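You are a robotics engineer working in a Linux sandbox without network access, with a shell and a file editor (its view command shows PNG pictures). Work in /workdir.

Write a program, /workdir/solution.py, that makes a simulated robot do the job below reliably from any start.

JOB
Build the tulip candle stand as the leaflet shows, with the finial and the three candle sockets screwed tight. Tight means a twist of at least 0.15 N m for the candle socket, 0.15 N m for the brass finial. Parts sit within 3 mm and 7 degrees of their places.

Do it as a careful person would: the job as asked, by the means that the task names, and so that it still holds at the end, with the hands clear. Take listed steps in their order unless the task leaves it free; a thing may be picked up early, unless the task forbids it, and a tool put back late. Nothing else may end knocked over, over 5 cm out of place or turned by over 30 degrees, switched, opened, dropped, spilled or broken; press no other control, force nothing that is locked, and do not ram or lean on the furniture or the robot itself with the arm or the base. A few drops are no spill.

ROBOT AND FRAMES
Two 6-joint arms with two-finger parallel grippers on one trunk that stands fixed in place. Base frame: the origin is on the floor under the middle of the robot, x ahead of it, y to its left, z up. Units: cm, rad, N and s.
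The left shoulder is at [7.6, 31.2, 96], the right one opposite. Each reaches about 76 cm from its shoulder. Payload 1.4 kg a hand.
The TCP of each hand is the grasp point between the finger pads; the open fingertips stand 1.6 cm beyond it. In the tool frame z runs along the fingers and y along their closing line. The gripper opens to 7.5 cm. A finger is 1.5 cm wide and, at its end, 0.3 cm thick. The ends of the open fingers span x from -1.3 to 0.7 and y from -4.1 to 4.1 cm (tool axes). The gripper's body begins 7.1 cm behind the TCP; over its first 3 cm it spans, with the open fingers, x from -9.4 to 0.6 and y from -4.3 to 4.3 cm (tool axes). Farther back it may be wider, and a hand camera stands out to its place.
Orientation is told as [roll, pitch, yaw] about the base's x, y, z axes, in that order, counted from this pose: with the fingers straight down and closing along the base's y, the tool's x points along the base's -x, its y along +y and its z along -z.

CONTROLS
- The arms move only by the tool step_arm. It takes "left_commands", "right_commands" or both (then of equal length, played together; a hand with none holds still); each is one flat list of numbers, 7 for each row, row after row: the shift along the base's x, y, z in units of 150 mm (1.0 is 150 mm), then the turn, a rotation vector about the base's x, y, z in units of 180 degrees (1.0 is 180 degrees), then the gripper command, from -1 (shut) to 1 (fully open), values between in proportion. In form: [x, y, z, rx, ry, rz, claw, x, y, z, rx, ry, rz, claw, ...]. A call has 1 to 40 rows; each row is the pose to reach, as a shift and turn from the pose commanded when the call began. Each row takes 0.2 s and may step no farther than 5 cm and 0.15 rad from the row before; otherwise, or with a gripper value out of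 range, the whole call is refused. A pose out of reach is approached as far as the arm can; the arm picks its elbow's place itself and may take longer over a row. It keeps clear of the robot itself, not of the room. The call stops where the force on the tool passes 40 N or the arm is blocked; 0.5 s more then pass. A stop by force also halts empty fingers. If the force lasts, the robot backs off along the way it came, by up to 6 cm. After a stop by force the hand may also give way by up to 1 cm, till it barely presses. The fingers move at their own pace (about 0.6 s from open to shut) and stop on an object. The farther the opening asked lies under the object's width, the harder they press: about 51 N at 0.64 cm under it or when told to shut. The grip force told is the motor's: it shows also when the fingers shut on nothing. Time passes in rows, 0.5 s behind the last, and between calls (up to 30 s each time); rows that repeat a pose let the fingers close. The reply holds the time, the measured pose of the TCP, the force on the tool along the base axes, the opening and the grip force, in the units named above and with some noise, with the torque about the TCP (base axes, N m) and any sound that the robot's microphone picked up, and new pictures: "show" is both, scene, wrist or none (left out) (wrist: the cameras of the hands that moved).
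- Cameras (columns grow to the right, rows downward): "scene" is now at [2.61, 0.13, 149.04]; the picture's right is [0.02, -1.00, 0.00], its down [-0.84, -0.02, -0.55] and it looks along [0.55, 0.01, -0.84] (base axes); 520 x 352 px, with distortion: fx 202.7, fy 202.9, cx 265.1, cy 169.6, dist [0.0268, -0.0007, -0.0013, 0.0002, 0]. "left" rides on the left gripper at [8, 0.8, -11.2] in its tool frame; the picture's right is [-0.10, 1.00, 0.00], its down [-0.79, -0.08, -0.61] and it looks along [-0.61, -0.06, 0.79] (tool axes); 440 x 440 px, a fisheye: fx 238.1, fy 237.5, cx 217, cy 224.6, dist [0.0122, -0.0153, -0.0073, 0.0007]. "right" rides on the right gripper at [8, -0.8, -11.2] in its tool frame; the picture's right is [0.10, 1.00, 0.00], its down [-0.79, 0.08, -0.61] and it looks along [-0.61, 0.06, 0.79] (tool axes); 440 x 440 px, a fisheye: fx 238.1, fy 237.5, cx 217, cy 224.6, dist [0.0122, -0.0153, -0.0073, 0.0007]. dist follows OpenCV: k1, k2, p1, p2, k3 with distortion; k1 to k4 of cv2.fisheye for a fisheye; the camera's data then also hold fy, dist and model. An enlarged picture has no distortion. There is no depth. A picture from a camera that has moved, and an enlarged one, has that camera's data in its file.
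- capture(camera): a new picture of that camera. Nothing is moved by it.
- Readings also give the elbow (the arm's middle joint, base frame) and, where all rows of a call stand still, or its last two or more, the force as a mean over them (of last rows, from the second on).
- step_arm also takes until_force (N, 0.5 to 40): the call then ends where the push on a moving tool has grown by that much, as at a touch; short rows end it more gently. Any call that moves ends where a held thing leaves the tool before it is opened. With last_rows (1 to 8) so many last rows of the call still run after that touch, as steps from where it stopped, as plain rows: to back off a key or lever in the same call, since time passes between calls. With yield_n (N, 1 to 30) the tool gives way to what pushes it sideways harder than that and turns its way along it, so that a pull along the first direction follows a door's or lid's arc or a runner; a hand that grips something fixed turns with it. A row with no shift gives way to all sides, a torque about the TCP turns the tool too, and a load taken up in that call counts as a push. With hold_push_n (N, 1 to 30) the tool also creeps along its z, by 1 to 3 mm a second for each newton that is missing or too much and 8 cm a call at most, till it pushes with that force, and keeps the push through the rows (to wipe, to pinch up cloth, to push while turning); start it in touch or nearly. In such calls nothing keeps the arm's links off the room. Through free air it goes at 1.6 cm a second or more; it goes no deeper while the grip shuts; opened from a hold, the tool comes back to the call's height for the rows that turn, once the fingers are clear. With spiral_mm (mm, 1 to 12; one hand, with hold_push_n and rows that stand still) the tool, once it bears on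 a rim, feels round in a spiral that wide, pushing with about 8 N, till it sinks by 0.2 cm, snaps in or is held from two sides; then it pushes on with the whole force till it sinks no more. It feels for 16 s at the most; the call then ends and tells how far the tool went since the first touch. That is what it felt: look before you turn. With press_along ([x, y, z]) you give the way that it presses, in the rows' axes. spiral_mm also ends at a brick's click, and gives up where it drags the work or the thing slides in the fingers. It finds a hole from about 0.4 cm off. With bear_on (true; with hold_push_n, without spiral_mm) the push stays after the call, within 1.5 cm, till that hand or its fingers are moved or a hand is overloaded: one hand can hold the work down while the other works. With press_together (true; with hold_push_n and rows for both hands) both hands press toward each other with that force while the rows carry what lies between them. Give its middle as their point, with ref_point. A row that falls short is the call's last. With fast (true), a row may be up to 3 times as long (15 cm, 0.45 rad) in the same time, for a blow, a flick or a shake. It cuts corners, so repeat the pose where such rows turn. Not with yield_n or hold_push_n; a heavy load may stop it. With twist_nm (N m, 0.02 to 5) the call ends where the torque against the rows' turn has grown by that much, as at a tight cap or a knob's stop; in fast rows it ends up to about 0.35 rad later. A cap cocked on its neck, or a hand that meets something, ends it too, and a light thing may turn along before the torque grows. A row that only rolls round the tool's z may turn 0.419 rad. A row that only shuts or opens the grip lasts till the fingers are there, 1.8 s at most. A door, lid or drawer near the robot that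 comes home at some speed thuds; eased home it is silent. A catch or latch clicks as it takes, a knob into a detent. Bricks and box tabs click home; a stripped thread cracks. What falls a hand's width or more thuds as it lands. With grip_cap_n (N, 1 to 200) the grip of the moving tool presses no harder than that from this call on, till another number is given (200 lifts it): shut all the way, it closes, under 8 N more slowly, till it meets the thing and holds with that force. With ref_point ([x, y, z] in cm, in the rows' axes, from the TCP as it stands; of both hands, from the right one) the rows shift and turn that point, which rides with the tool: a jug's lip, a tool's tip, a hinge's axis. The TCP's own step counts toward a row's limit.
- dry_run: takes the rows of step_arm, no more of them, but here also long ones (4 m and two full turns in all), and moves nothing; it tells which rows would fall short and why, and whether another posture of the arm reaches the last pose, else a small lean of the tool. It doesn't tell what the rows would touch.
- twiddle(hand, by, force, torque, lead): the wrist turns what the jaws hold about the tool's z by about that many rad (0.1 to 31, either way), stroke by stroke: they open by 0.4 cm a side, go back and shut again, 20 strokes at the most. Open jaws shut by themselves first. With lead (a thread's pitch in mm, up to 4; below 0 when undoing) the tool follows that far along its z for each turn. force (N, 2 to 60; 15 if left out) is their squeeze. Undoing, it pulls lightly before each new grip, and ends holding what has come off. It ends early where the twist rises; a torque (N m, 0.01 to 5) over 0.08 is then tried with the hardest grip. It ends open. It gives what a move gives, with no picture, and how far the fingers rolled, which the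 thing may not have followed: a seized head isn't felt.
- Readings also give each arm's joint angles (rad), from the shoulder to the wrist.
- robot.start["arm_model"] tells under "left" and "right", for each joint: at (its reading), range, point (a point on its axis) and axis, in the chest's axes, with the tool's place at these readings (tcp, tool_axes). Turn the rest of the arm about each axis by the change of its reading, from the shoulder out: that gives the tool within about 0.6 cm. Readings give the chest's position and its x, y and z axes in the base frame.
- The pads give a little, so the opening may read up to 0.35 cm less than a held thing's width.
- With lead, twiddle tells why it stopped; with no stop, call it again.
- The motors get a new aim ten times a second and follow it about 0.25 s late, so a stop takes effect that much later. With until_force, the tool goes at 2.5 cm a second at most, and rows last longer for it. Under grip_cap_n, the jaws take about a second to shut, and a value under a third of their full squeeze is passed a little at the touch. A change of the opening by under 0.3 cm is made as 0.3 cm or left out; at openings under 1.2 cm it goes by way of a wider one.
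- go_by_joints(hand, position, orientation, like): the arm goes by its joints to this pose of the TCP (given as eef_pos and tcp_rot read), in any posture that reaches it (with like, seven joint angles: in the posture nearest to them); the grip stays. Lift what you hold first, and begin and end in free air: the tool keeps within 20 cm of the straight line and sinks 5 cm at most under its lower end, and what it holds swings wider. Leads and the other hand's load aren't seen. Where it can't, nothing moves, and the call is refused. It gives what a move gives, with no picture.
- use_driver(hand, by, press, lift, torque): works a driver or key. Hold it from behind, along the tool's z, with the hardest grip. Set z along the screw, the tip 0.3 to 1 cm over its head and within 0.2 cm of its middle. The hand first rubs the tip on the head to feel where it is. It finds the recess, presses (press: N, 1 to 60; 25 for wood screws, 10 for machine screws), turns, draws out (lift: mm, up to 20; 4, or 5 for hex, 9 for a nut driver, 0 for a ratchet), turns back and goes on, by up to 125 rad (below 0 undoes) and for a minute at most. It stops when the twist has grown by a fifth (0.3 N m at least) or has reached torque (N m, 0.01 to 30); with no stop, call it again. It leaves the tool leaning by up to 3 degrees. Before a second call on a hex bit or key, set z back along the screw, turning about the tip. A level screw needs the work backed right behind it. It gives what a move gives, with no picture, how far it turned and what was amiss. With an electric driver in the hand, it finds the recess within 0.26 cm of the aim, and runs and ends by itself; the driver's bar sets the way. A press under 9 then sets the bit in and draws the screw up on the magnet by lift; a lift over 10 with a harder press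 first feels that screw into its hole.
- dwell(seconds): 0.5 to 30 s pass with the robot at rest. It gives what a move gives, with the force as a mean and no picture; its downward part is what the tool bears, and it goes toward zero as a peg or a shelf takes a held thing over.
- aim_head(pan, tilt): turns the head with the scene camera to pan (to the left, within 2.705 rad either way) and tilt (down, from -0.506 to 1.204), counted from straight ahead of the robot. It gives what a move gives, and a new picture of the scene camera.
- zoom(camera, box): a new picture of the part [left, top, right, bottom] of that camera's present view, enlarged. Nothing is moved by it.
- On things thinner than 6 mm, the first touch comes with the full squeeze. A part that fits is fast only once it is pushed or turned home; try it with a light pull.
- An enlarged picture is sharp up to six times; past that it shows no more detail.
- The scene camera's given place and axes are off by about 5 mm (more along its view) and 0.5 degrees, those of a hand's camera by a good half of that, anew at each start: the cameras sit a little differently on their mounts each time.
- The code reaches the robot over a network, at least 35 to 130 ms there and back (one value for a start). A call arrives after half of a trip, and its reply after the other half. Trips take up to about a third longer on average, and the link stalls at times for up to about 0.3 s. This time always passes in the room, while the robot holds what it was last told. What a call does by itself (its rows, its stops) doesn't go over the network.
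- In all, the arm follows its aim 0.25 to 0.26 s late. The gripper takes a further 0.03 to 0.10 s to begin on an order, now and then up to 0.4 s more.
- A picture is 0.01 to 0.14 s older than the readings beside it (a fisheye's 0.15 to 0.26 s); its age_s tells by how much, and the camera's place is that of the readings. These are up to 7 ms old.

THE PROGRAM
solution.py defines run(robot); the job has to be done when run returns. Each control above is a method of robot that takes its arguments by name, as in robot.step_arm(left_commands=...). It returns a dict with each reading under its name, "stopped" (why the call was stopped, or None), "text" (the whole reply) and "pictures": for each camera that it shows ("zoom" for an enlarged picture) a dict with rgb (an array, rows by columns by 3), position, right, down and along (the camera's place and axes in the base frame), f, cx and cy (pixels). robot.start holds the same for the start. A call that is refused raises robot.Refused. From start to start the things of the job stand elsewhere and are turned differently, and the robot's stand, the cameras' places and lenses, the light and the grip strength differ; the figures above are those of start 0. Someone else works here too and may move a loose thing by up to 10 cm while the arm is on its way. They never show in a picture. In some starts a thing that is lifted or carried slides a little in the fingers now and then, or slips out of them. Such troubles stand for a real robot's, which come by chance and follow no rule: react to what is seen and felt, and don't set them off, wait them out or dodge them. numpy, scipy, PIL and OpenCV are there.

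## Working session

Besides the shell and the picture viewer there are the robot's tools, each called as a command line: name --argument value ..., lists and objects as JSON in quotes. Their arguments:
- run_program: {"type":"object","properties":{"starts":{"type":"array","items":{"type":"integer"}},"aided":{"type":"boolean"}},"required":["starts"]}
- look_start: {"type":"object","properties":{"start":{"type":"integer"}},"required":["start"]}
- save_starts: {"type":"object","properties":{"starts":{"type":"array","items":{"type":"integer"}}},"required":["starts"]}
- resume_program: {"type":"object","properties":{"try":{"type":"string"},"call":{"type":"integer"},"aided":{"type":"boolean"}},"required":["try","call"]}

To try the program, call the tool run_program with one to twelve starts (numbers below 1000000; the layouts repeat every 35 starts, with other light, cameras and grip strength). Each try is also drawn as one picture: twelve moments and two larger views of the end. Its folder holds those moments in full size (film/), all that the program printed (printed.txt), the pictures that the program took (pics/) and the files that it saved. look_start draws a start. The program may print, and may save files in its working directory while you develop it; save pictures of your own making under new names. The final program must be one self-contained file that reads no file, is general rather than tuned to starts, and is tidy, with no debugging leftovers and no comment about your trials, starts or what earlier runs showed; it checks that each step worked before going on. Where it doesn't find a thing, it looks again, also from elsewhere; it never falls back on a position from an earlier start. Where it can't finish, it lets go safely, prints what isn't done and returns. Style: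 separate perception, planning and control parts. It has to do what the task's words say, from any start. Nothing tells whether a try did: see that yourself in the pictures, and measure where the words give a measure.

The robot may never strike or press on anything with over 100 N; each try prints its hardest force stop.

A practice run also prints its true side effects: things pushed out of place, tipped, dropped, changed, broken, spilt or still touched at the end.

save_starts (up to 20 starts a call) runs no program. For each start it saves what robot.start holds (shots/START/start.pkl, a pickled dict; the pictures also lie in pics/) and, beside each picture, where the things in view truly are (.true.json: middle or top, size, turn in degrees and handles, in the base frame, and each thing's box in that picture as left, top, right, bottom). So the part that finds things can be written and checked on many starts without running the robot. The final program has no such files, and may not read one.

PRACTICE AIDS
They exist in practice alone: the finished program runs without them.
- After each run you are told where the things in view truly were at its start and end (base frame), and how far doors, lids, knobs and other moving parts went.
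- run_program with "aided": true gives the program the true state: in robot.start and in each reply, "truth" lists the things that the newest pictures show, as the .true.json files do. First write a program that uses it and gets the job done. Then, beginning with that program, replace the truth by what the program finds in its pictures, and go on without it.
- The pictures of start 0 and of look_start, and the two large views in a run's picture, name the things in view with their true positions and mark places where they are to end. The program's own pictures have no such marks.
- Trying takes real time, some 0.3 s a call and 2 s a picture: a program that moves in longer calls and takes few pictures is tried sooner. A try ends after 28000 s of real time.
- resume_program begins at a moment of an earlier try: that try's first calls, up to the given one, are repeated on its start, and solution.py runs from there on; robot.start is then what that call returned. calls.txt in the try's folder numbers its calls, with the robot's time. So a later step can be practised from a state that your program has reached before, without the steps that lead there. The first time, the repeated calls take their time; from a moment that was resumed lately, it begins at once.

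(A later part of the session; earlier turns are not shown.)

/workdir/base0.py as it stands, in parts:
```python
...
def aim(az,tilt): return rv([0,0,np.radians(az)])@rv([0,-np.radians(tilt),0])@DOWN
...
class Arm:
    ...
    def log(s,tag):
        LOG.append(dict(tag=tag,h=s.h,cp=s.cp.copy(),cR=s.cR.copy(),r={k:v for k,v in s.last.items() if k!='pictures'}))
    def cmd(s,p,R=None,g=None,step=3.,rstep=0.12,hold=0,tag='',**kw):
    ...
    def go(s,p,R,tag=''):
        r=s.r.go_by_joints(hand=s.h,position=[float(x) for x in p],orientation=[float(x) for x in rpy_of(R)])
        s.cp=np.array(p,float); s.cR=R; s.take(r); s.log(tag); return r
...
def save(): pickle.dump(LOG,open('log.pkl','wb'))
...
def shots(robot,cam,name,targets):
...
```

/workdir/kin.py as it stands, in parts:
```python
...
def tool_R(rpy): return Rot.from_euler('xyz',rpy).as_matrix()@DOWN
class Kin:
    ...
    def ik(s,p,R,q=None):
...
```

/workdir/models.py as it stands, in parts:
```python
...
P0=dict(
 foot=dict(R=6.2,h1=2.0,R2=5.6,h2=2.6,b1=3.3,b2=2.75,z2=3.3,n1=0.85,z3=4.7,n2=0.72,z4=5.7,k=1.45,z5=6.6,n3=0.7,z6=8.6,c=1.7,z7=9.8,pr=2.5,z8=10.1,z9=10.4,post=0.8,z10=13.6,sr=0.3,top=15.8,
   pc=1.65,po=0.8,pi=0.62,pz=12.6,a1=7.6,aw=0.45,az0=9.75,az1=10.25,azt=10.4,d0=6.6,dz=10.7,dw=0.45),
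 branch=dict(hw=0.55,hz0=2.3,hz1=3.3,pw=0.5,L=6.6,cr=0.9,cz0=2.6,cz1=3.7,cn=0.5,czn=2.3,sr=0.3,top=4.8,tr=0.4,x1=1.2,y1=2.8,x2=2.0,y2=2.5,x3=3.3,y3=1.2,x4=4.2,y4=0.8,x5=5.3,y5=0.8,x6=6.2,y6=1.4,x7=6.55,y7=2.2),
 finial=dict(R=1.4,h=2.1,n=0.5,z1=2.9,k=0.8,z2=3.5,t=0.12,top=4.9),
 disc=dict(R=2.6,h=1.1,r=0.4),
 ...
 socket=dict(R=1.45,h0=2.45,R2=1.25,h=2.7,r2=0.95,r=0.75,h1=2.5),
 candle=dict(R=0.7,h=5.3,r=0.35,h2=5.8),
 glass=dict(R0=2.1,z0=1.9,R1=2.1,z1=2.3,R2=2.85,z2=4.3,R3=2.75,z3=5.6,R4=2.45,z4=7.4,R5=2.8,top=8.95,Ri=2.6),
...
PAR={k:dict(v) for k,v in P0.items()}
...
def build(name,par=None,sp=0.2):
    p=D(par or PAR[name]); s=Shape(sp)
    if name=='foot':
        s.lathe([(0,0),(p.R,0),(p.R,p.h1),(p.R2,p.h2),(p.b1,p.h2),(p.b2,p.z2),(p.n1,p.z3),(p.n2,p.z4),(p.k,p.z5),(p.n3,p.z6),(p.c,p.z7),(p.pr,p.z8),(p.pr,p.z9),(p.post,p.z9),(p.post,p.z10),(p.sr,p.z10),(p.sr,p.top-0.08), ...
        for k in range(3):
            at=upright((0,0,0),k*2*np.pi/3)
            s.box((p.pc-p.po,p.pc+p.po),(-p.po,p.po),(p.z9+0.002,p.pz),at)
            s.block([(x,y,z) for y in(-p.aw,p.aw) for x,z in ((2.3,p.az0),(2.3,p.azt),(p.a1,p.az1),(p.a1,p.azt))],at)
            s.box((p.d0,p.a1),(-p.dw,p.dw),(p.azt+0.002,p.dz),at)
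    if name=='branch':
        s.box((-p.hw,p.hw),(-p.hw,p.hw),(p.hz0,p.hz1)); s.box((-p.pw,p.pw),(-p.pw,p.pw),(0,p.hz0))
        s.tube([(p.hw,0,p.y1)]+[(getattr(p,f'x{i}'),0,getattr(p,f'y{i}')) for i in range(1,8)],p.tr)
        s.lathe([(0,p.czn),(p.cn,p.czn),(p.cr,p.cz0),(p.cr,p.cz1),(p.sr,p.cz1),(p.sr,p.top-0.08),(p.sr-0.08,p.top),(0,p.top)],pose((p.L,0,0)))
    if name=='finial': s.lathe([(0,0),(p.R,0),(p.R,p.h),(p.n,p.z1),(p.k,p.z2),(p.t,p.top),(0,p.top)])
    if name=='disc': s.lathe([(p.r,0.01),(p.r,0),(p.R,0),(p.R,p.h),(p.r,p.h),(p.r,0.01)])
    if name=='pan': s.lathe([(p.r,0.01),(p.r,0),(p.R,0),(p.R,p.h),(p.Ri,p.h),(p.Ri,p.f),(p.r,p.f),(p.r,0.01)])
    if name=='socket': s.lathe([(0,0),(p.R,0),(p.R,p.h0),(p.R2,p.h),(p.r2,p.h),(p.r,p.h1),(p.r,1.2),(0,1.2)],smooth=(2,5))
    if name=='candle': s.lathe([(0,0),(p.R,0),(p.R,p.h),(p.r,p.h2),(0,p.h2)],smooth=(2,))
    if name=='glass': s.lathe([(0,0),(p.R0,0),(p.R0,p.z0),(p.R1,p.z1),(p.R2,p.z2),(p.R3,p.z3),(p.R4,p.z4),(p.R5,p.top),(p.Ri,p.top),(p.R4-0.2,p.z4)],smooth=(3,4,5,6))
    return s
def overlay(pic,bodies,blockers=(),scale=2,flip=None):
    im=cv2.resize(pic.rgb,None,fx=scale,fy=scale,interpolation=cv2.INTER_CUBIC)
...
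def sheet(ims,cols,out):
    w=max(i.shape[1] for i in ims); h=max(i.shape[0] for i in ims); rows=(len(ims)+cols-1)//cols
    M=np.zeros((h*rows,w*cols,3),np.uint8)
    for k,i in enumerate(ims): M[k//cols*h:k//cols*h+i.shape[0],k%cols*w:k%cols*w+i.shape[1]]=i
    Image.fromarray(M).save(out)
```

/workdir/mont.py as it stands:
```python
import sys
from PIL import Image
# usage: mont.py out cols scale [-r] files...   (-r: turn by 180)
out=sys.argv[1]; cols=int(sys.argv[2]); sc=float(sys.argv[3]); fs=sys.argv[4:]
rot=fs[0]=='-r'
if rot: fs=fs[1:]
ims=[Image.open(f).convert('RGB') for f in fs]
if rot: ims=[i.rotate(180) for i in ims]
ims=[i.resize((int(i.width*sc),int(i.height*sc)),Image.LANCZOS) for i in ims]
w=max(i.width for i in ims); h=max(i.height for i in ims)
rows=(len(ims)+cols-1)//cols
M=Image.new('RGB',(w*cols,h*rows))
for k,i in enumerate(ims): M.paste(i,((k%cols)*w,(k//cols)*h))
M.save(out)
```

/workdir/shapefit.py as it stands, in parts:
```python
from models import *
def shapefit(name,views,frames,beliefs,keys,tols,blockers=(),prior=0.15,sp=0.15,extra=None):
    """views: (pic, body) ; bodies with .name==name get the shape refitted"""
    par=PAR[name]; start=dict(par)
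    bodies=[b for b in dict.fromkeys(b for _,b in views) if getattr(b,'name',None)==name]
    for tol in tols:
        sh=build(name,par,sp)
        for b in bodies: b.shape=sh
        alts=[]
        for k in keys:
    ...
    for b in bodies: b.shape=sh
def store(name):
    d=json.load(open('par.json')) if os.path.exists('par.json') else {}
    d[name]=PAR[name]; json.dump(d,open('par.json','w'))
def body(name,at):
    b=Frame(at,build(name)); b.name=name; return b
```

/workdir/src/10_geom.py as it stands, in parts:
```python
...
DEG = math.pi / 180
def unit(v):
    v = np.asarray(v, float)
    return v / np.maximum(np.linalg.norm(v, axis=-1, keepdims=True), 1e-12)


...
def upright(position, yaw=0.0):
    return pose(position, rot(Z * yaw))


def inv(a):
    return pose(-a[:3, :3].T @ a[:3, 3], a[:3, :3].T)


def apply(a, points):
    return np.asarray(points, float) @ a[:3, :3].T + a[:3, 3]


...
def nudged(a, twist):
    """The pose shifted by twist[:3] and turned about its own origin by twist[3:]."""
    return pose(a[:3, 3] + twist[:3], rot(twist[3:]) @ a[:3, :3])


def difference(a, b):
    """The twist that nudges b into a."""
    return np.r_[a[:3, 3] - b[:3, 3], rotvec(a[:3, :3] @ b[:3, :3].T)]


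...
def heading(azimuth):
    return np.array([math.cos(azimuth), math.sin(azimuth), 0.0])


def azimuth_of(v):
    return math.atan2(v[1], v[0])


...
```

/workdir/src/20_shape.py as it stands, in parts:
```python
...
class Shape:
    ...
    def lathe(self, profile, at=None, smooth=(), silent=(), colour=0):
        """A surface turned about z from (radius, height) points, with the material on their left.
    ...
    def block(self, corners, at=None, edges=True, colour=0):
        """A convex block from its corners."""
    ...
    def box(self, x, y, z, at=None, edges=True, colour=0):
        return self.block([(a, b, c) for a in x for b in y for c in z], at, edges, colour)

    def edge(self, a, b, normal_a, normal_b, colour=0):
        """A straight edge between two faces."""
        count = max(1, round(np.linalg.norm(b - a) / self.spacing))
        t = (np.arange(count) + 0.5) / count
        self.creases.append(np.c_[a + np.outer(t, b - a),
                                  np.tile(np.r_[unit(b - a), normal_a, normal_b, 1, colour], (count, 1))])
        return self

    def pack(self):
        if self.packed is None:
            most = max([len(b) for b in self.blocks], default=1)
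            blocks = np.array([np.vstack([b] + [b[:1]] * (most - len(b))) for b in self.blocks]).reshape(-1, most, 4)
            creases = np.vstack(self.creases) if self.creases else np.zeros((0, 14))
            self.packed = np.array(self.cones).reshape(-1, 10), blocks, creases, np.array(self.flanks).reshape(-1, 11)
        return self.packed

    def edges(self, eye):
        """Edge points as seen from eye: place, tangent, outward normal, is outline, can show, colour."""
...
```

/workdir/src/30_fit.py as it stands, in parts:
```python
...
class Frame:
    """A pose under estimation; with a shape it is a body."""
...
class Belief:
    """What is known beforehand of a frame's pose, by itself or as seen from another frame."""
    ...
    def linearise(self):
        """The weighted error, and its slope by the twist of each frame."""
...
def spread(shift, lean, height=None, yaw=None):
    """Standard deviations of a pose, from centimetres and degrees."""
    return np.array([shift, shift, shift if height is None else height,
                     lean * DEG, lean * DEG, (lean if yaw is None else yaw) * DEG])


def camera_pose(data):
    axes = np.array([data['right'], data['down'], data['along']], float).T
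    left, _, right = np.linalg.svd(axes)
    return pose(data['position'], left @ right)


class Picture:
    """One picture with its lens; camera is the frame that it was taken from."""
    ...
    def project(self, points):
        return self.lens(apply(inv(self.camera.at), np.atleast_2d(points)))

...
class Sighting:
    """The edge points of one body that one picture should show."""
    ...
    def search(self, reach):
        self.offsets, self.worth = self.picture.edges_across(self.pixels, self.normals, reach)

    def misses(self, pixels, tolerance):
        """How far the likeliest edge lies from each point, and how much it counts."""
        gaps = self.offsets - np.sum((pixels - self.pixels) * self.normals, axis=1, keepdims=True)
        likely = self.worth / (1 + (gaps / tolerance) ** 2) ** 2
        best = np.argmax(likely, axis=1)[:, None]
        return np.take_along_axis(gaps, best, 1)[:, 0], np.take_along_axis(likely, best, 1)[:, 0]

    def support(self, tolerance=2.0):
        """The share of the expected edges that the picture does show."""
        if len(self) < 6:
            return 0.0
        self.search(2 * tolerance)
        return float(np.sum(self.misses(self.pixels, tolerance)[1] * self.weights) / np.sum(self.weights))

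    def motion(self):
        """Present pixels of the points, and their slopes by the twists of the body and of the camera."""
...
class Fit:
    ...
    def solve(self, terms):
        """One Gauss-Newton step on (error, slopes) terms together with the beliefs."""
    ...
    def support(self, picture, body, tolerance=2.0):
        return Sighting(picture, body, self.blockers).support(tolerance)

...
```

```bash
cd /workdir; python3 - <<'EOF'
s=open('models.py').read()
s=s.replace(" candle=dict("," tray=dict(a=15.5,b=13.6,c=1.2,h=1.55,w=0.55,e=0.2),\n trayR=dict(a=15.5,b=13.6,c=1.2,h=1.55,w=0.55,e=0.2),\n ring=dict(R=1.3,h=1.25,r=0.8),\n crate=dict(w=0.85,h=1.7),\n candle=dict(")
s=s.replace("    return s\ndef overlay","""    if name=='ring': s.lathe([(0,0),(p.R,0),(p.R,p.h),(p.r,p.h),(p.r,0.01)])
    if name=='crate': s.box((-p.w,p.w),(-p.w,p.w),(0,p.h))
    if name.startswith('tray'):
        s.spacing=0.6
        for k in range(4):
            at=upright((0,0,0),k*np.pi/2); a,b=(p.a,p.b) if k%2==0 else (p.b,p.a)
            prof=[(a,0.0),(a,p.h-p.e),(a-p.e,p.h),(a-p.w+p.e,p.h),(a-p.w,p.h-p.e),(a-p.w,0.0)]
            s.block([(x,y,z) for x,z in prof for y in (-b+p.c,b-p.c)],at,edges=False)
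            for i in (1,2,3,4):
                n=[unit([prof[j+1][1]-prof[j][1],0,prof[j][0]-prof[j+1][0]]) for j in (i-1,i)]
                s.edge(apply(at,(prof[i][0],-b+2.0,prof[i][1])),apply(at,(prof[i][0],b-2.0,prof[i][1])),at[:3,:3]@n[0],at[:3,:3]@n[1]); s.creases[-1][:,12]=0
            s.edge(apply(at,(a,-b+2.0,0.0)),apply(at,(a,b-2.0,0.0)),at[:3,0],-Z)
    return s
def overlay""")
s=s.replace("            s.block([(x,y,z) for y in(-p.aw","""            for j in range(4):
                w=at@upright((p.pc,0,0),j*np.pi/2); R_=w[:3,:3]
                s.edge(apply(w,(p.pi,-p.pi,p.pz+0.005)),apply(w,(p.pi,p.pi,p.pz+0.005)),Z,Z) if False else None
            s.block([(x,y,z) for y in(-p.aw""")
open('models.py','w').write(s)
s=open('shapefit.py').read()
s=s[:s.index('def shapefit')]+'''def shapefit(keys,views,frames,beliefs,tols,blockers=(),prior=0.15,sp=0.15):
    """keys: {name:[parameter,...]}"""
    start={n:dict(PAR[n]) for n in keys}
    allb=list(dict.fromkeys([b for _,b in views]+list(blockers)))
    cols=[(n,k) for n in keys for k in keys[n]]; nf=6*len(frames)
    def rebuild():
        sh={n:build(n,PAR[n],sp) for n in keys}
        for b in allb:
            if getattr(b,'name',None) in sh: b.shape=sh[b.name]
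        return sh
    for tol in tols:
        sh=rebuild(); alts=[]
        for n,k in cols:
            for e in (1e-4,-1e-4):
                q=dict(PAR[n]); q[k]+=e; a=build(n,q,sp)
                if [len(x) for x in a.pack()]==[len(x) for x in sh[n].pack()]: break
            else: a=None
            alts.append((a,e))
        n=nf+len(cols); H=np.zeros((n,n)); g=np.zeros(n); st={}
        for pic,b in views:
            near=[o for o in blockers if np.linalg.norm(o.at[:3,3]-b.at[:3,3])<22]
            s=Sighting(pic,b,near,1500)
            if len(s)<6: continue
            s.search(2*tol+1); px,sl=s.motion(); gaps,lk=s.misses(px,tol)
            w=np.sqrt(lk*s.weights*min(1,300/s.weights.sum()))/(0.6*tol)
            J=np.zeros((len(s),n))
            for i,f in enumerate(frames):
                if f in sl: J[:,6*i:6*i+6]=np.einsum('ni,nij->nj',s.normals,sl[f])
            eye=apply(inv(b.at),pic.camera.at[:3,3])
            for i,(a,e) in enumerate(alts):
                if a is None or cols[i][0]!=b.name: continue
                J[:,nf+i]=np.sum((pic.project(apply(b.at,a.edges(eye)[0][s.index]))-px)*s.normals,1)/e
            J[np.abs(J).max(1)>3e4]=0
            J*=w[:,None]; H+=J.T@J; g+=J.T@(gaps*w); st.setdefault(b.name,[]).append(s.support(1.5))
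        for bl in beliefs:
            e,sl=bl.linearise(); J=np.zeros((len(e),n))
            for i,f in enumerate(frames):
                if f in sl: J[:,6*i:6*i+6]=sl[f]
            H+=J.T@J; g-=J.T@e
        for i,(m,k) in enumerate(cols):
            j=nf+i; H[j,j]+=1/prior**2; g[j]-=(PAR[m][k]-start[m][k])/prior**2
        d=np.linalg.solve(H,g)
        for i,f in enumerate(frames): f.at=nudged(f.at,d[6*i:6*i+6])
        for i,(m,k) in enumerate(cols): PAR[m][k]+=float(d[nf+i])
    sd=dict(zip(cols,np.sqrt(np.diag(np.linalg.inv(H)))[nf:]))
    for m in keys: print(m,'support %.2f'%np.mean(st.get(m,0)),' '.join('%s=%.3f(%d)'%(k,PAR[m][k],sd[m,k]*1000) for k in keys[m]))
    rebuild()
'''+s[s.index('def store'):]
open('shapefit.py','w').write(s)
EOF
cat > m2.py <<'EOF'
from shapefit import *
P=pickle.load(open('runs/004_start0/pics.pkl','rb'))
for k in P0:
    if k!='foot': PAR[k]=dict(P0[k])
PAR['foot'].update(z8=10.05,c=1.7,z7=9.5,R=6.8)
PAR['finial'].update(R=1.35,h=1.9,n=0.45,z1=2.55,k=0.7,z2=3.1,top=4.3)
PAR['socket'].update(R=1.4,h=2.6,h0=2.35,h1=2.4); PAR['pan'].update(R=2.8,Ri=2.6); PAR['candle'].update(h=5.4,h2=5.9)
PAR['branch'].update(hw=0.55,hz0=2.1,hz1=2.95,y1=2.5,y2=2.3,y3=1.1,cz1=3.6,cz0=2.65,pw=0.47)
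PAR['glass'].update(R0=2.0,R1=2.0,z0=1.8)
B=[]
def add(n,x,y,yaw=0,z=74.6): B.append(body(n,upright((x,y,z),yaw*DEG)))
for x,y in ((36.8,35.9),(45.4,35.6),(53.9,35.2)):
    c=np.array([x,y,0])-3.5*heading(-92*DEG); add('branch',c[0],c[1],-92); add('crate',c[0],c[1],-92)
for x,y in ((36.4,26.8),(45.0,26.5),(53.6,26.2)): add('candle',x,y); add('ring',x,y)
add('disc',47.7,19.9); add('finial',39.3,20.2)
for x,y in ((38.3,-15.9),(46.9,-16.3),(55.5,-16.7)): add('socket',x,y)
for x,y in ((37.9,-23.6),(46.5,-24),(55.1,-24.4)): add('pan',x,y)
for x,y in ((37.4,-32.8),(46,-33.3),(54.6,-33.7)): add('glass',x,y)
add('tray',48.2,28.9,-2,74); add('trayR',48.8,-25.3,-3,74); add('foot',48.0,2.45,-28,74)
cams,_=pickle.load(open('cams2.pkl','rb')); cams.update(zip(('fa','fb','fc','fd'),pickle.load(open('cams.pkl','rb'))[1:]))
views=[];frames=[];bel=[];show=[]
for n in cams:
    cam=Frame(camera_pose(P[n])); bel.append(Belief(cam,spread(0.6,3 if n!='sc' else .5))); cam.at=cams[n]; frames.append(cam)
    pics=[Picture(P[k],cam) for k in P if k.startswith(n+'_')]
    BB=[x for x in B if n=='sc' or np.linalg.norm(x.at[:3,3]-cam.at[:3,3])<40]
    views+=[(p,x) for p in pics for x in BB]
    if n in ('br','fi','so','gl','br2'): show+=[(p,BB) for p in pics]
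    if n=='sc': show+=[(p,BB) for p in pics[1:]]
for b in B:
    frames.append(b); bel.append(Belief(b,spread(0.3 if b.name in('finial','tray','trayR') else 0.06 if b.name not in ('branch','crate') else .1,0.01,0.005,0.5)))
keys={n:[k for k in PAR[n]] for n in PAR}
for n,k in (('foot','top'),('foot','pi'),('tray','c'),('trayR','c')): keys[n].remove(k)
shapefit(keys,views,frames,bel,[8,6,5,4,4,3,3,2,2,1.5,1.5],B,sp=0.2)
for n,b in zip(cams,bel): print(n,difference(b.frame.at,b.mean)*[1,1,1,57,57,57])
for b in B: print(b.name,b.at[:3,3],round(azimuth_of(b.at[:3,0])/DEG,2))
for n in PAR: store(n)
sheet([overlay(p,BB,B,1.05) for p,BB in show],4,'v/a.png')
pickle.dump((dict(zip(cams,[f.at for f in frames])),[(b.name,b.at) for b in B]),open('cams3.pkl','wb'))
EOF
time python3 m2.py
```

```text
foot support 0.59 R=6.797(4) h1=1.986(7) R2=6.196(4) h2=2.586(6) b1=3.593(4) b2=2.995(5) z2=3.188(8) n1=1.103(10) z3=4.202(13) n2=0.897(16) z4=4.920(23) k=1.743(4) z5=6.430(10) n3=0.787(10) z6=8.422(13) c=1.384(13) z7=9.383(9) pr=2.892(3) z8=10.175(6) z9=10.498(5) post=0.844(3) z10=13.401(6) sr=0.369(2) pc=1.799(2) po=0.820(1) pz=12.479(5) a1=6.976(7) aw=0.380(2) az0=9.590(5) az1=10.290(6) azt=10.486(5) d0=5.937(8) dz=10.881(6) dw=0.484(4)
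branch support 0.55 hw=0.553(4) hz0=1.817(14) hz1=3.084(10) pw=0.634(10) L=6.597(9) cr=0.882(3) cz0=2.594(9) cz1=3.597(8) cn=0.479(147) czn=2.394(95) sr=0.190(5) top=4.781(11) tr=0.382(2) x1=1.461(63) y1=2.585(11) x2=2.265(32) y2=2.314(27) x3=3.192(33) y3=1.247(26) x4=4.055(37) y4=0.807(13) x5=5.453(37) y5=0.786(13) x6=6.330(23) y6=1.267(25) x7=6.658(54) y7=2.160(140)
finial support 0.60 R=1.329(2) h=1.798(5) n=0.500(6) z1=2.411(7) k=0.780(4) z2=3.086(6) t=0.127(7) top=4.304(7)
disc support 0.66 R=2.587(3) h=0.900(4) r=0.258(41)
pan support 0.53 R=2.771(3) h=0.938(4) Ri=2.731(3) f=0.134(7) r=0.356(6)
socket support 0.56 R=1.433(2) h0=2.400(20) R2=1.282(3) h=2.704(5) r2=0.898(4) r=0.753(8) h1=2.520(37)
tray support 0.37 a=15.446(14) b=13.309(10) h=1.524(11) w=0.405(5) e=0.205(4)
trayR support 0.29 a=15.493(31) b=13.612(12) h=1.491(24) w=0.624(14) e=0.140(43)
ring support 0.71 R=1.384(2) h=1.395(4) r=0.806(5)
crate support 0.48 w=1.010(3) h=1.786(10)
candle support 0.48 R=0.700(2) h=5.590(19) r=0.309(12) h2=6.195(11)
glass support 0.68 R0=1.881(3) z0=1.676(5) R1=1.880(12) z1=2.194(35) R2=2.764(5) z2=4.341(20) R3=2.516(23) z3=5.659(131) R4=2.303(9) z4=7.175(40) R5=2.820(4) top=9.038(8) Ri=2.614(4)
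sc [ 0.005 -0.03  -0.496  0.393  0.623 -0.136]
br [ 0.059 -0.179  0.363  1.435  0.172  1.387]
br2 [ 0.101 -0.241  0.093  1.93  -0.249  0.17 ]
fi [ 0.141 -0.293  0.306  1.337 -0.971  0.893]
so [ 0.118 -0.113  0.117 -0.652 -0.697 -0.082]
so2 [-0.035  0.14  -0.132 -1.313 -0.833  0.063]
gl [-0.018  0.039  0.027 -0.644 -0.802 -0.602]
gl2 [-0.002 -0.128 -0.19  -0.529 -0.676  0.178]
fa [-0.027 -0.52   0.284  1.427 -0.93   1.228]
fb [-0.114 -0.918  0.035  2.235 -1.402  0.14 ]
fc [-0.01  -0.425  0.292  0.944 -1.259  1.467]
fd [ 0.017  0.002  0.083 -0.721 -0.664 -0.566]
branch [36.888 39.325 74.6  ] -92.23
crate [36.884 39.311 74.597] -92.05
branch [45.473 38.996 74.6  ] -91.84
crate [45.436 38.985 74.6  ] -91.74
branch [54.067 38.664 74.6  ] -92.14
crate [54.05  38.659 74.6  ] -91.72
candle [36.406 26.858 74.6  ] 0.0
ring [36.417 26.852 74.598] 0.0
candle [44.996 26.531 74.6  ] -0.0
ring [44.989 26.522 74.601] -0.0
candle [53.623 26.22  74.601] -0.0
ring [53.583 26.201 74.601] 0.0
disc [47.731 19.926 74.597] -0.0
finial [39.245 20.251 74.598] -0.0
socket [ 38.279 -15.876  74.596] -0.0
socket [ 46.867 -16.309  74.6  ] -0.0
socket [ 55.493 -16.731  74.602] -0.0
pan [ 37.877 -23.566  74.597] 0.0
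pan [ 46.478 -23.969  74.604] 0.0
pan [ 55.13  -24.411  74.602] 0.0
glass [ 37.402 -32.842  74.606] -0.0
glass [ 46.016 -33.278  74.596] 0.0
glass [ 54.622 -33.753  74.596] 0.0
tray [48.104 28.793 74.004] -2.16
trayR [ 48.896 -25.512  74.001] -3.07
foot [48.042  2.473 74.004] -27.87
real	0m37.525s
user	1m3.135s
sys	0m0.591s
```

View /workdir/v/a.png

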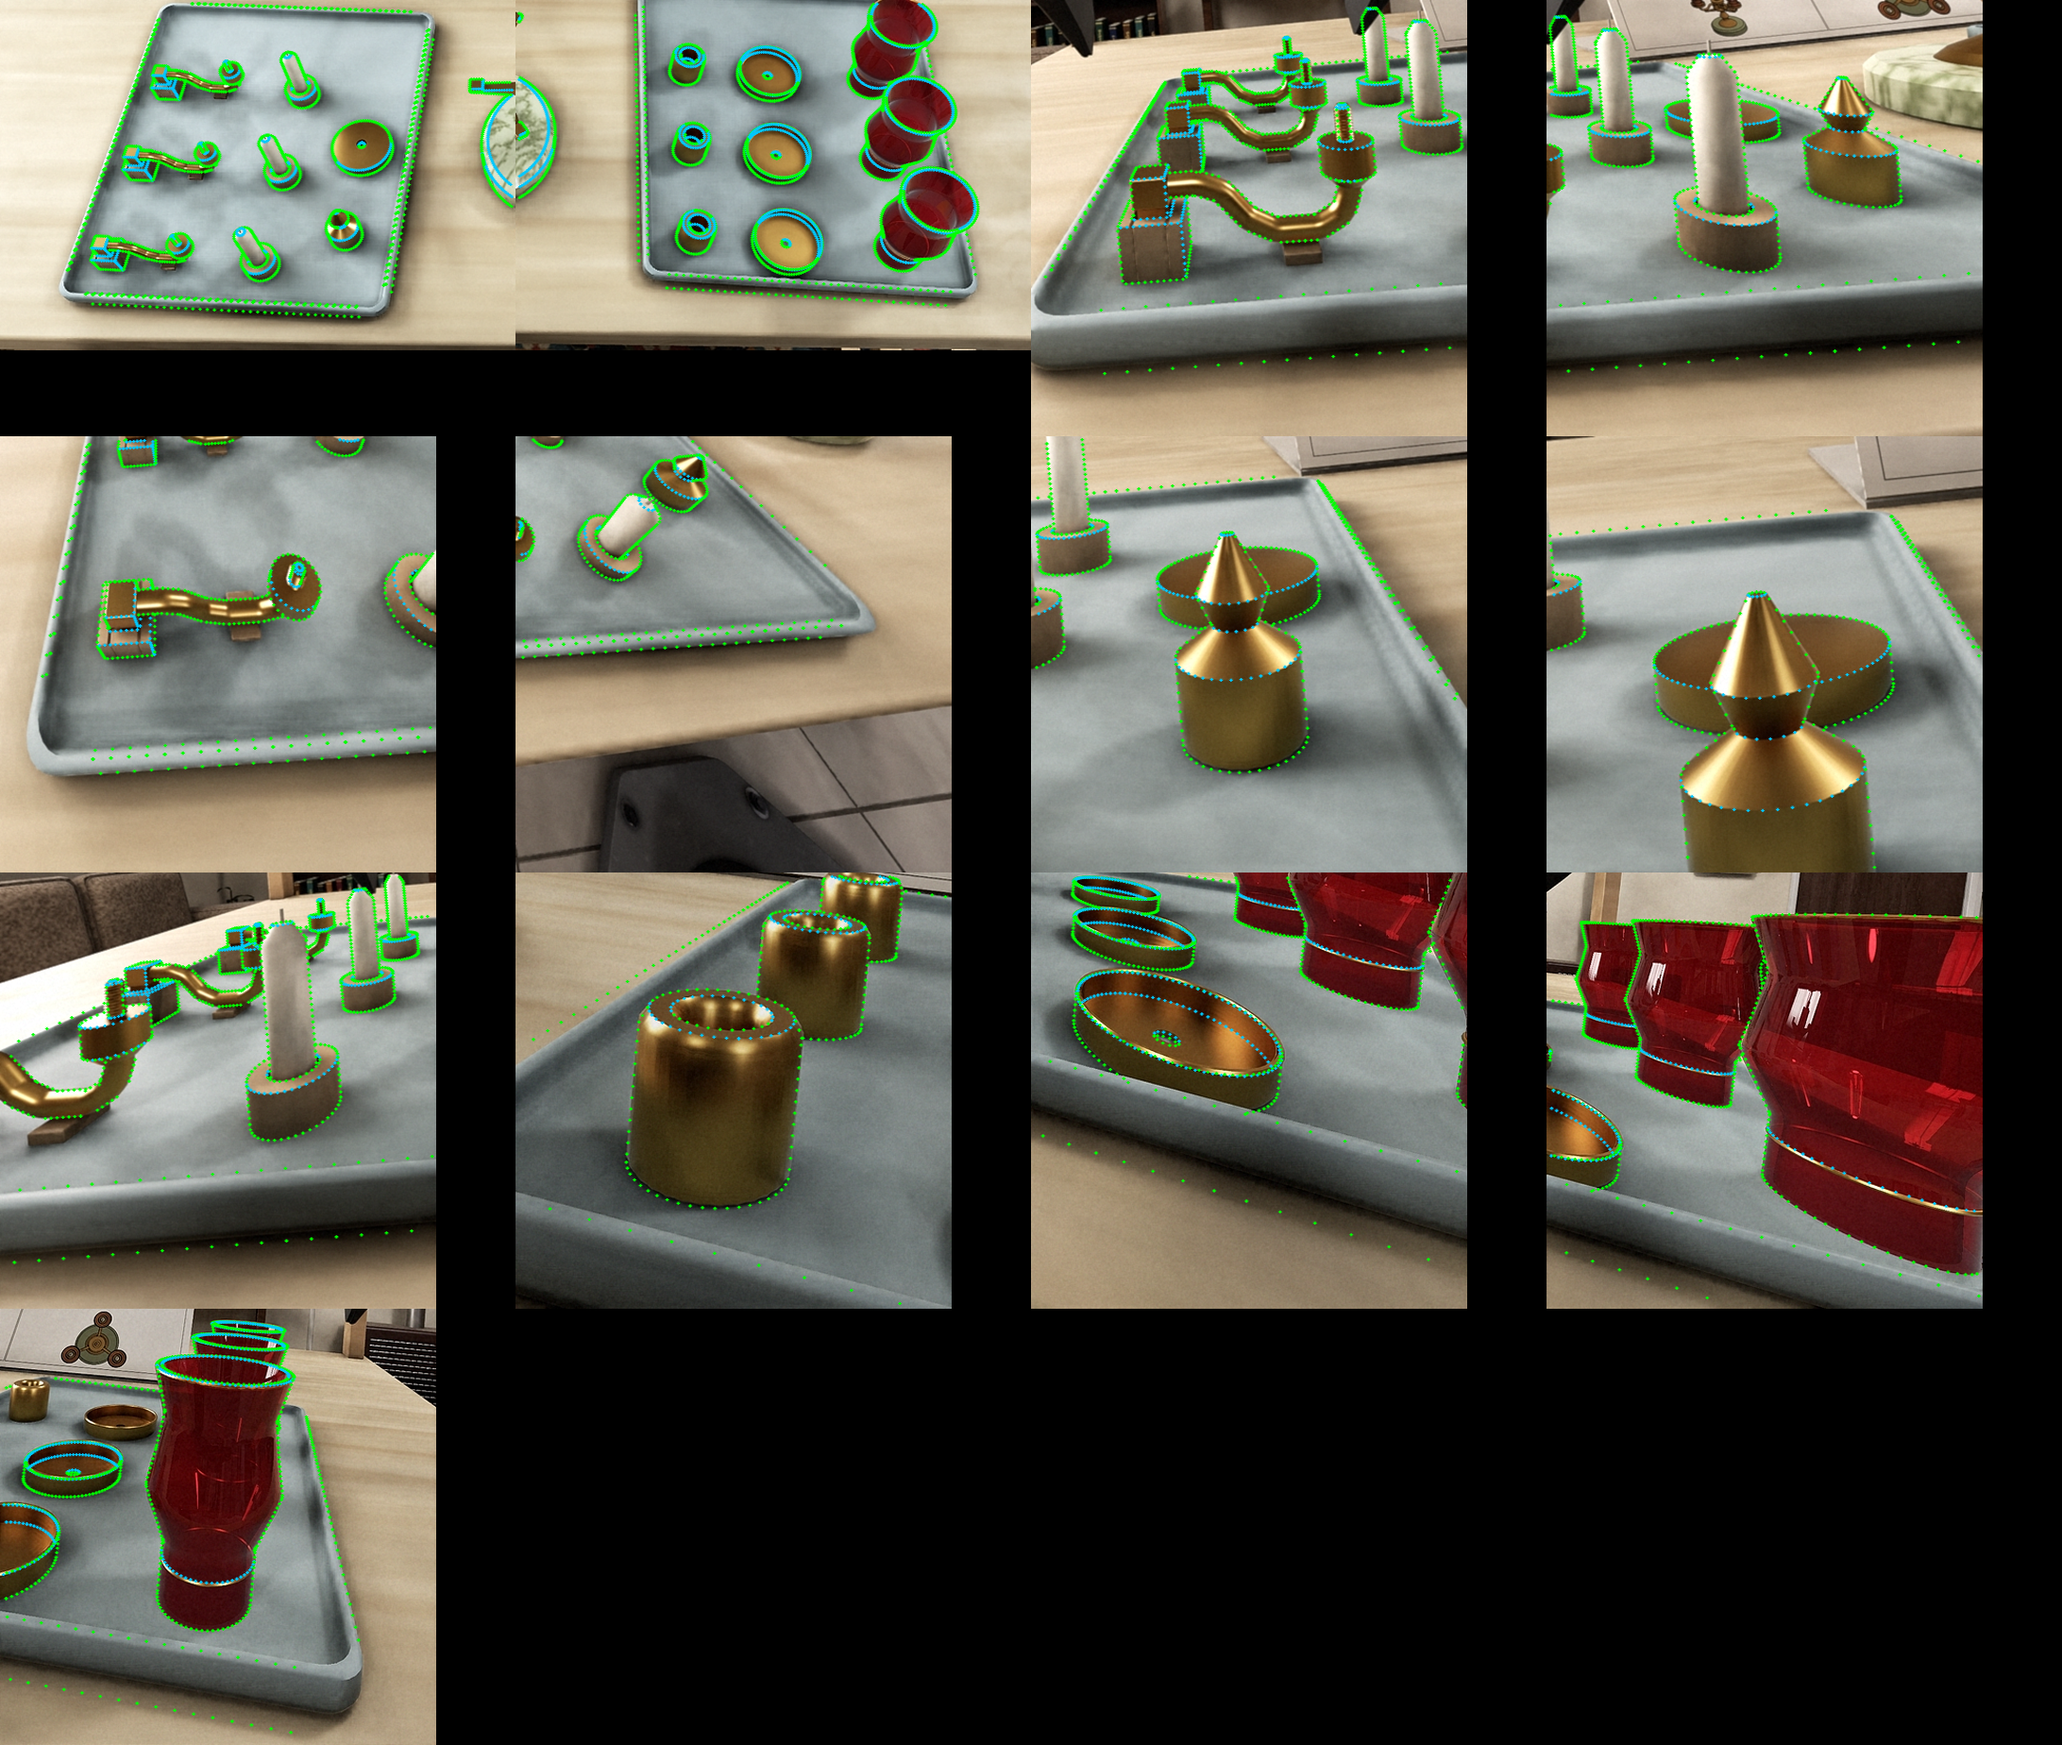

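```bash
cd /workdir
cat > t3.py <<'EOF'
from kin import *
from PIL import Image,ImageDraw
st=pickle.load(open('shots/0/start.pkl','rb')); K=Kin(st['arm_model']['left'])
LOG=pickle.load(open('runs/003_start0/log.pkl','rb'))
np.set_printoptions(precision=1,suppress=True,linewidth=150)
Q=[];C=[]
for l in LOG[1:]:
    r=l['r']; q0=np.array(r['left_joint angles'])[[0,1,3,4,5,6]]
    q,_=K.ik(np.array(r['left_eef_pos']),tool_R(r['left_tcp_rot']),q0); c,_=K.ik(l['cp'],l['cR'],q0)
    Q.append((q+q0)/2);C.append(c)
Q=np.array(Q);C=np.array(C)
im=Image.new('RGB',(1500,1200),'white'); d=ImageDraw.Draw(im)
for j in range(6):
    y0=200*j+100; d.line([(0,y0),(1500,y0)],fill='gray')
    for k in (-10,-5,5,10): d.line([(0,y0-k*8),(1500,y0-k*8)],fill=(230,230,230))
    d.line([(18*i,y0-8000*(C[i,j]-Q[i,j])) for i in range(len(Q))],fill='red',width=2)
    d.line([(18*i,y0-np.clip(2500*(Q[i,j]-C[0,j]),-99,99)) for i in range(len(Q))],fill='blue',width=2)
    d.line([(18*i,y0-np.clip(2500*(C[i,j]-C[0,j]),-99,99)) for i in range(len(Q))],fill='green',width=1)
im.save('v/a.png')
for i in range(len(Q)-8,len(Q)): print((C[i]-C[i-1])*1000,(C[i]-Q[i])*1000)
EOF
python3 t3.py
```

```text
[  -0.   -13.1 -106.9  119.9   -0.    -0. ] [ -3.8 -10.5 -10.7  10.9  -5.7  -4.2]
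[   0.    13.1  106.9 -119.9    0.     0. ] [-4.1  3.   4.2 -8.9 -6.4 -4.8]
[ -34.8  105.4 -111.3    8.1  -17.3  -30.3] [ -5.7  11.9 -11.5  -0.7 -10.9  -6.5]
[  34.8 -105.4  111.3   -8.1   17.3   30.3] [ 3.2 -9.3  6.7 -7.3  3.8  6.5]
[-94.2 -37.5  35.6   9.  -46.5 -82.2] [ -5.1  -9.8   5.7   2.7 -11.1  -7.6]
[ 94.2  37.5 -35.6  -9.   46.5  82.2] [  3.7  10.7 -13.4  -6.3   5.5   6.9]
[   0.   -13.1 -106.9  119.9    0.     0. ] [  1.9  -1.4 -14.4  13.    4.2   4.6]
[  -0.    13.1  106.9 -119.9   -0.    -0. ] [ 1.6  9.3  7.5 -9.5  3.6  3.9]
```

View /workdir/v/a.png

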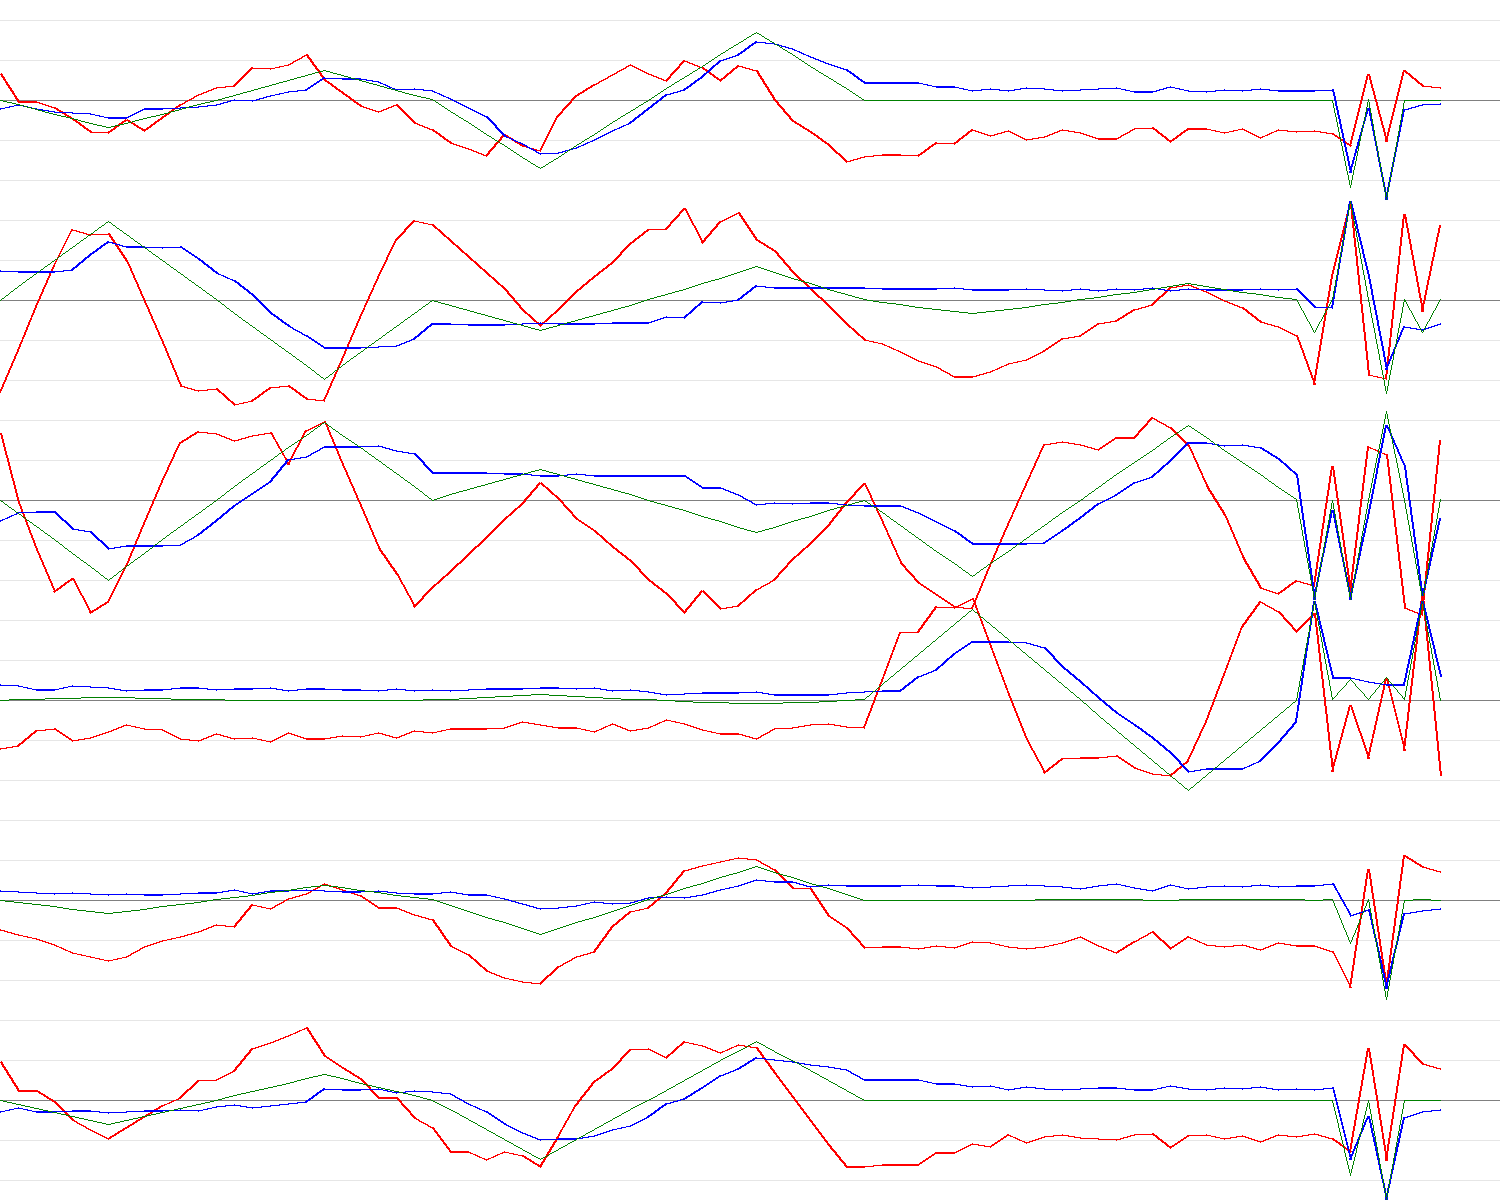

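```bash
cd /workdir
cat > e3.py <<'EOF'
def run(robot):
    L=Arm(robot,'left'); R=Arm(robot,'right')
    def tcp(A,o=(0,0,0)): return A.p+A.R@np.array(o,float)
    L.go([36,8,100],aim(-40,25)); R.go([33,-6,102],aim(65,55))
    L.cmd(L.cp,hold=2)
    for g in (1,-0.2,-1):
        L.cmd(L.cp,g=g,hold=3); print(L.w)
        w=L.w/2
        shots(robot,'left',f'own{g}',[(tcp(L,(0,w,0)),3.5),(tcp(L,(0,-w,0)),3.5)] if g==1 else [(tcp(L),4.5)])
        shots(robot,'right',f'oth{g}',[(tcp(L,(-1,0,-2)),7)])
    L.cmd(L.cp,g=-0.2,hold=3)
    L.cmd([36,8,104],aim(-100,45),hold=2)
    shots(robot,'right','othb',[(tcp(L,(-1,0,-2)),7)])
    shots(robot,'scene','sc',[(tcp(L,(0,0,-6)),14)])
    L.cmd([36,8,98],aim(20,10),hold=2)
    shots(robot,'right','othc',[(tcp(L,(-1,0,-2)),7)])
    shots(robot,'scene','sc2',[(tcp(L,(0,0,-6)),14)])
    save()
EOF
cat base0.py e3.py > solution.py
```

```text
(no output)
```

run_program --starts '[0]' --aided true

```text
start 0: the program ran to its end; ended at 24 s after 30 calls; force stops 0; side effects: none; picture: runs/005_start0/film.png
truly, at the start (base frame, cm): candle stand foot middle [48.1, 2.4, 81.9], turned -118.0 degrees; wax pan middle [37.9, -23.6, 75.1], turned -93.0 degrees; short candle middle [36.4, 26.8, 77.7], turned -92.0 degrees; red tulip glass middle [37.4, -32.8, 79.1], turned -93.0 degrees; brass branch middle [53.9, 35.2, 77.0], turned -92.0 degrees; brass branch middle [45.4, 35.6, 77.0], turned -92.0 degrees; wax pan middle [46.5, -24.0, 75.1], turned -93.0 degrees; short candle middle [45.0, 26.5, 77.7], turned -92.0 degrees; red tulip glass middle [54.6, -33.7, 79.1], turned -93.0 degrees; red tulip glass middle [46.0, -33.3, 79.1], turned -93.0 degrees; wax pan middle [55.1, -24.4, 75.1], turned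 -93.0 degrees; short candle middle [53.6, 26.2, 77.7], turned -92.0 degrees; brass branch middle [36.8, 35.9, 77.0], turned -92.0 degrees; locking disc middle [47.7, 19.9, 75.1], turned -92.0 degrees; candle socket middle [38.3, -15.9, 75.9], turned -93.0 degrees; candle socket middle [46.9, -16.3, 75.9], turned -93.0 degrees
truly, at the end (base frame, cm): candle stand foot middle [48.1, 2.4, 81.9], turned -118.0 degrees; wax pan middle [37.9, -23.6, 75.1], turned -93.0 degrees; short candle middle [36.4, 26.8, 77.7], turned -92.0 degrees; red tulip glass middle [37.4, -32.8, 79.1], turned -93.0 degrees; brass branch middle [53.9, 35.2, 77.0], turned -92.0 degrees; brass branch middle [45.4, 35.6, 77.0], turned -92.0 degrees; wax pan middle [46.5, -24.0, 75.1], turned -93.0 degrees; short candle middle [45.0, 26.5, 77.7], turned -92.0 degrees; red tulip glass middle [54.6, -33.7, 79.1], turned -93.0 degrees; red tulip glass middle [46.0, -33.3, 79.1], turned -93.0 degrees; wax pan middle [55.1, -24.4, 75.1], turned -93.0 degrees; short candle middle [53.6, 26.2, 77.7], turned -92.0 degrees; brass branch middle [36.8, 35.9, 77.0], turned -92.0 degrees; locking disc middle [47.7, 19.9, 75.1], turned -92.0 degrees; candle socket middle [38.3, -15.9, 75.9], turned -93.0 degrees; candle socket middle [46.9, -16.3, 75.9], turned -93.0 degrees
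7.49
own1 0 [220, 153, 338, 271] 781.6 -10.0 268.6
own1 1 [96, 164, 211, 279] 808.3 460.1 232.2
oth1 0 [182, 162, 301, 280] 830.9 126.2 233.9
2.94
own-0.2 0 [138, 139, 293, 294] 623.0 224.4 244.5
oth-0.2 0 [182, 161, 300, 280] 824.9 128.9 235.8
0.0
own-1 0 [138, 139, 293, 294] 623.0 224.4 244.5
oth-1 0 [182, 162, 300, 280] 832.6 128.0 233.9
othb 0 [180, 195, 295, 310] 846.6 138.5 109.6
sc 0 [169, 93, 273, 197] 691.7 409.5 259.5
othc 0 [178, 146, 295, 263] 837.8 143.7 298.2
sc2 0 [188, 109, 290, 210] 711.5 351.1 211.4
```

```bash
cd /workdir/runs/005_start0; python3 ../../mont.py ../../v/a.png 4 1.1 -r own1_0.png own1_1.png own-0.2_0.png own-1_0.png oth1_0.png oth-0.2_0.png othb_0.png othc_0.png oth-0.2.png othb.png sc_0.png sc2_0.png
```

```text
(no output)
```

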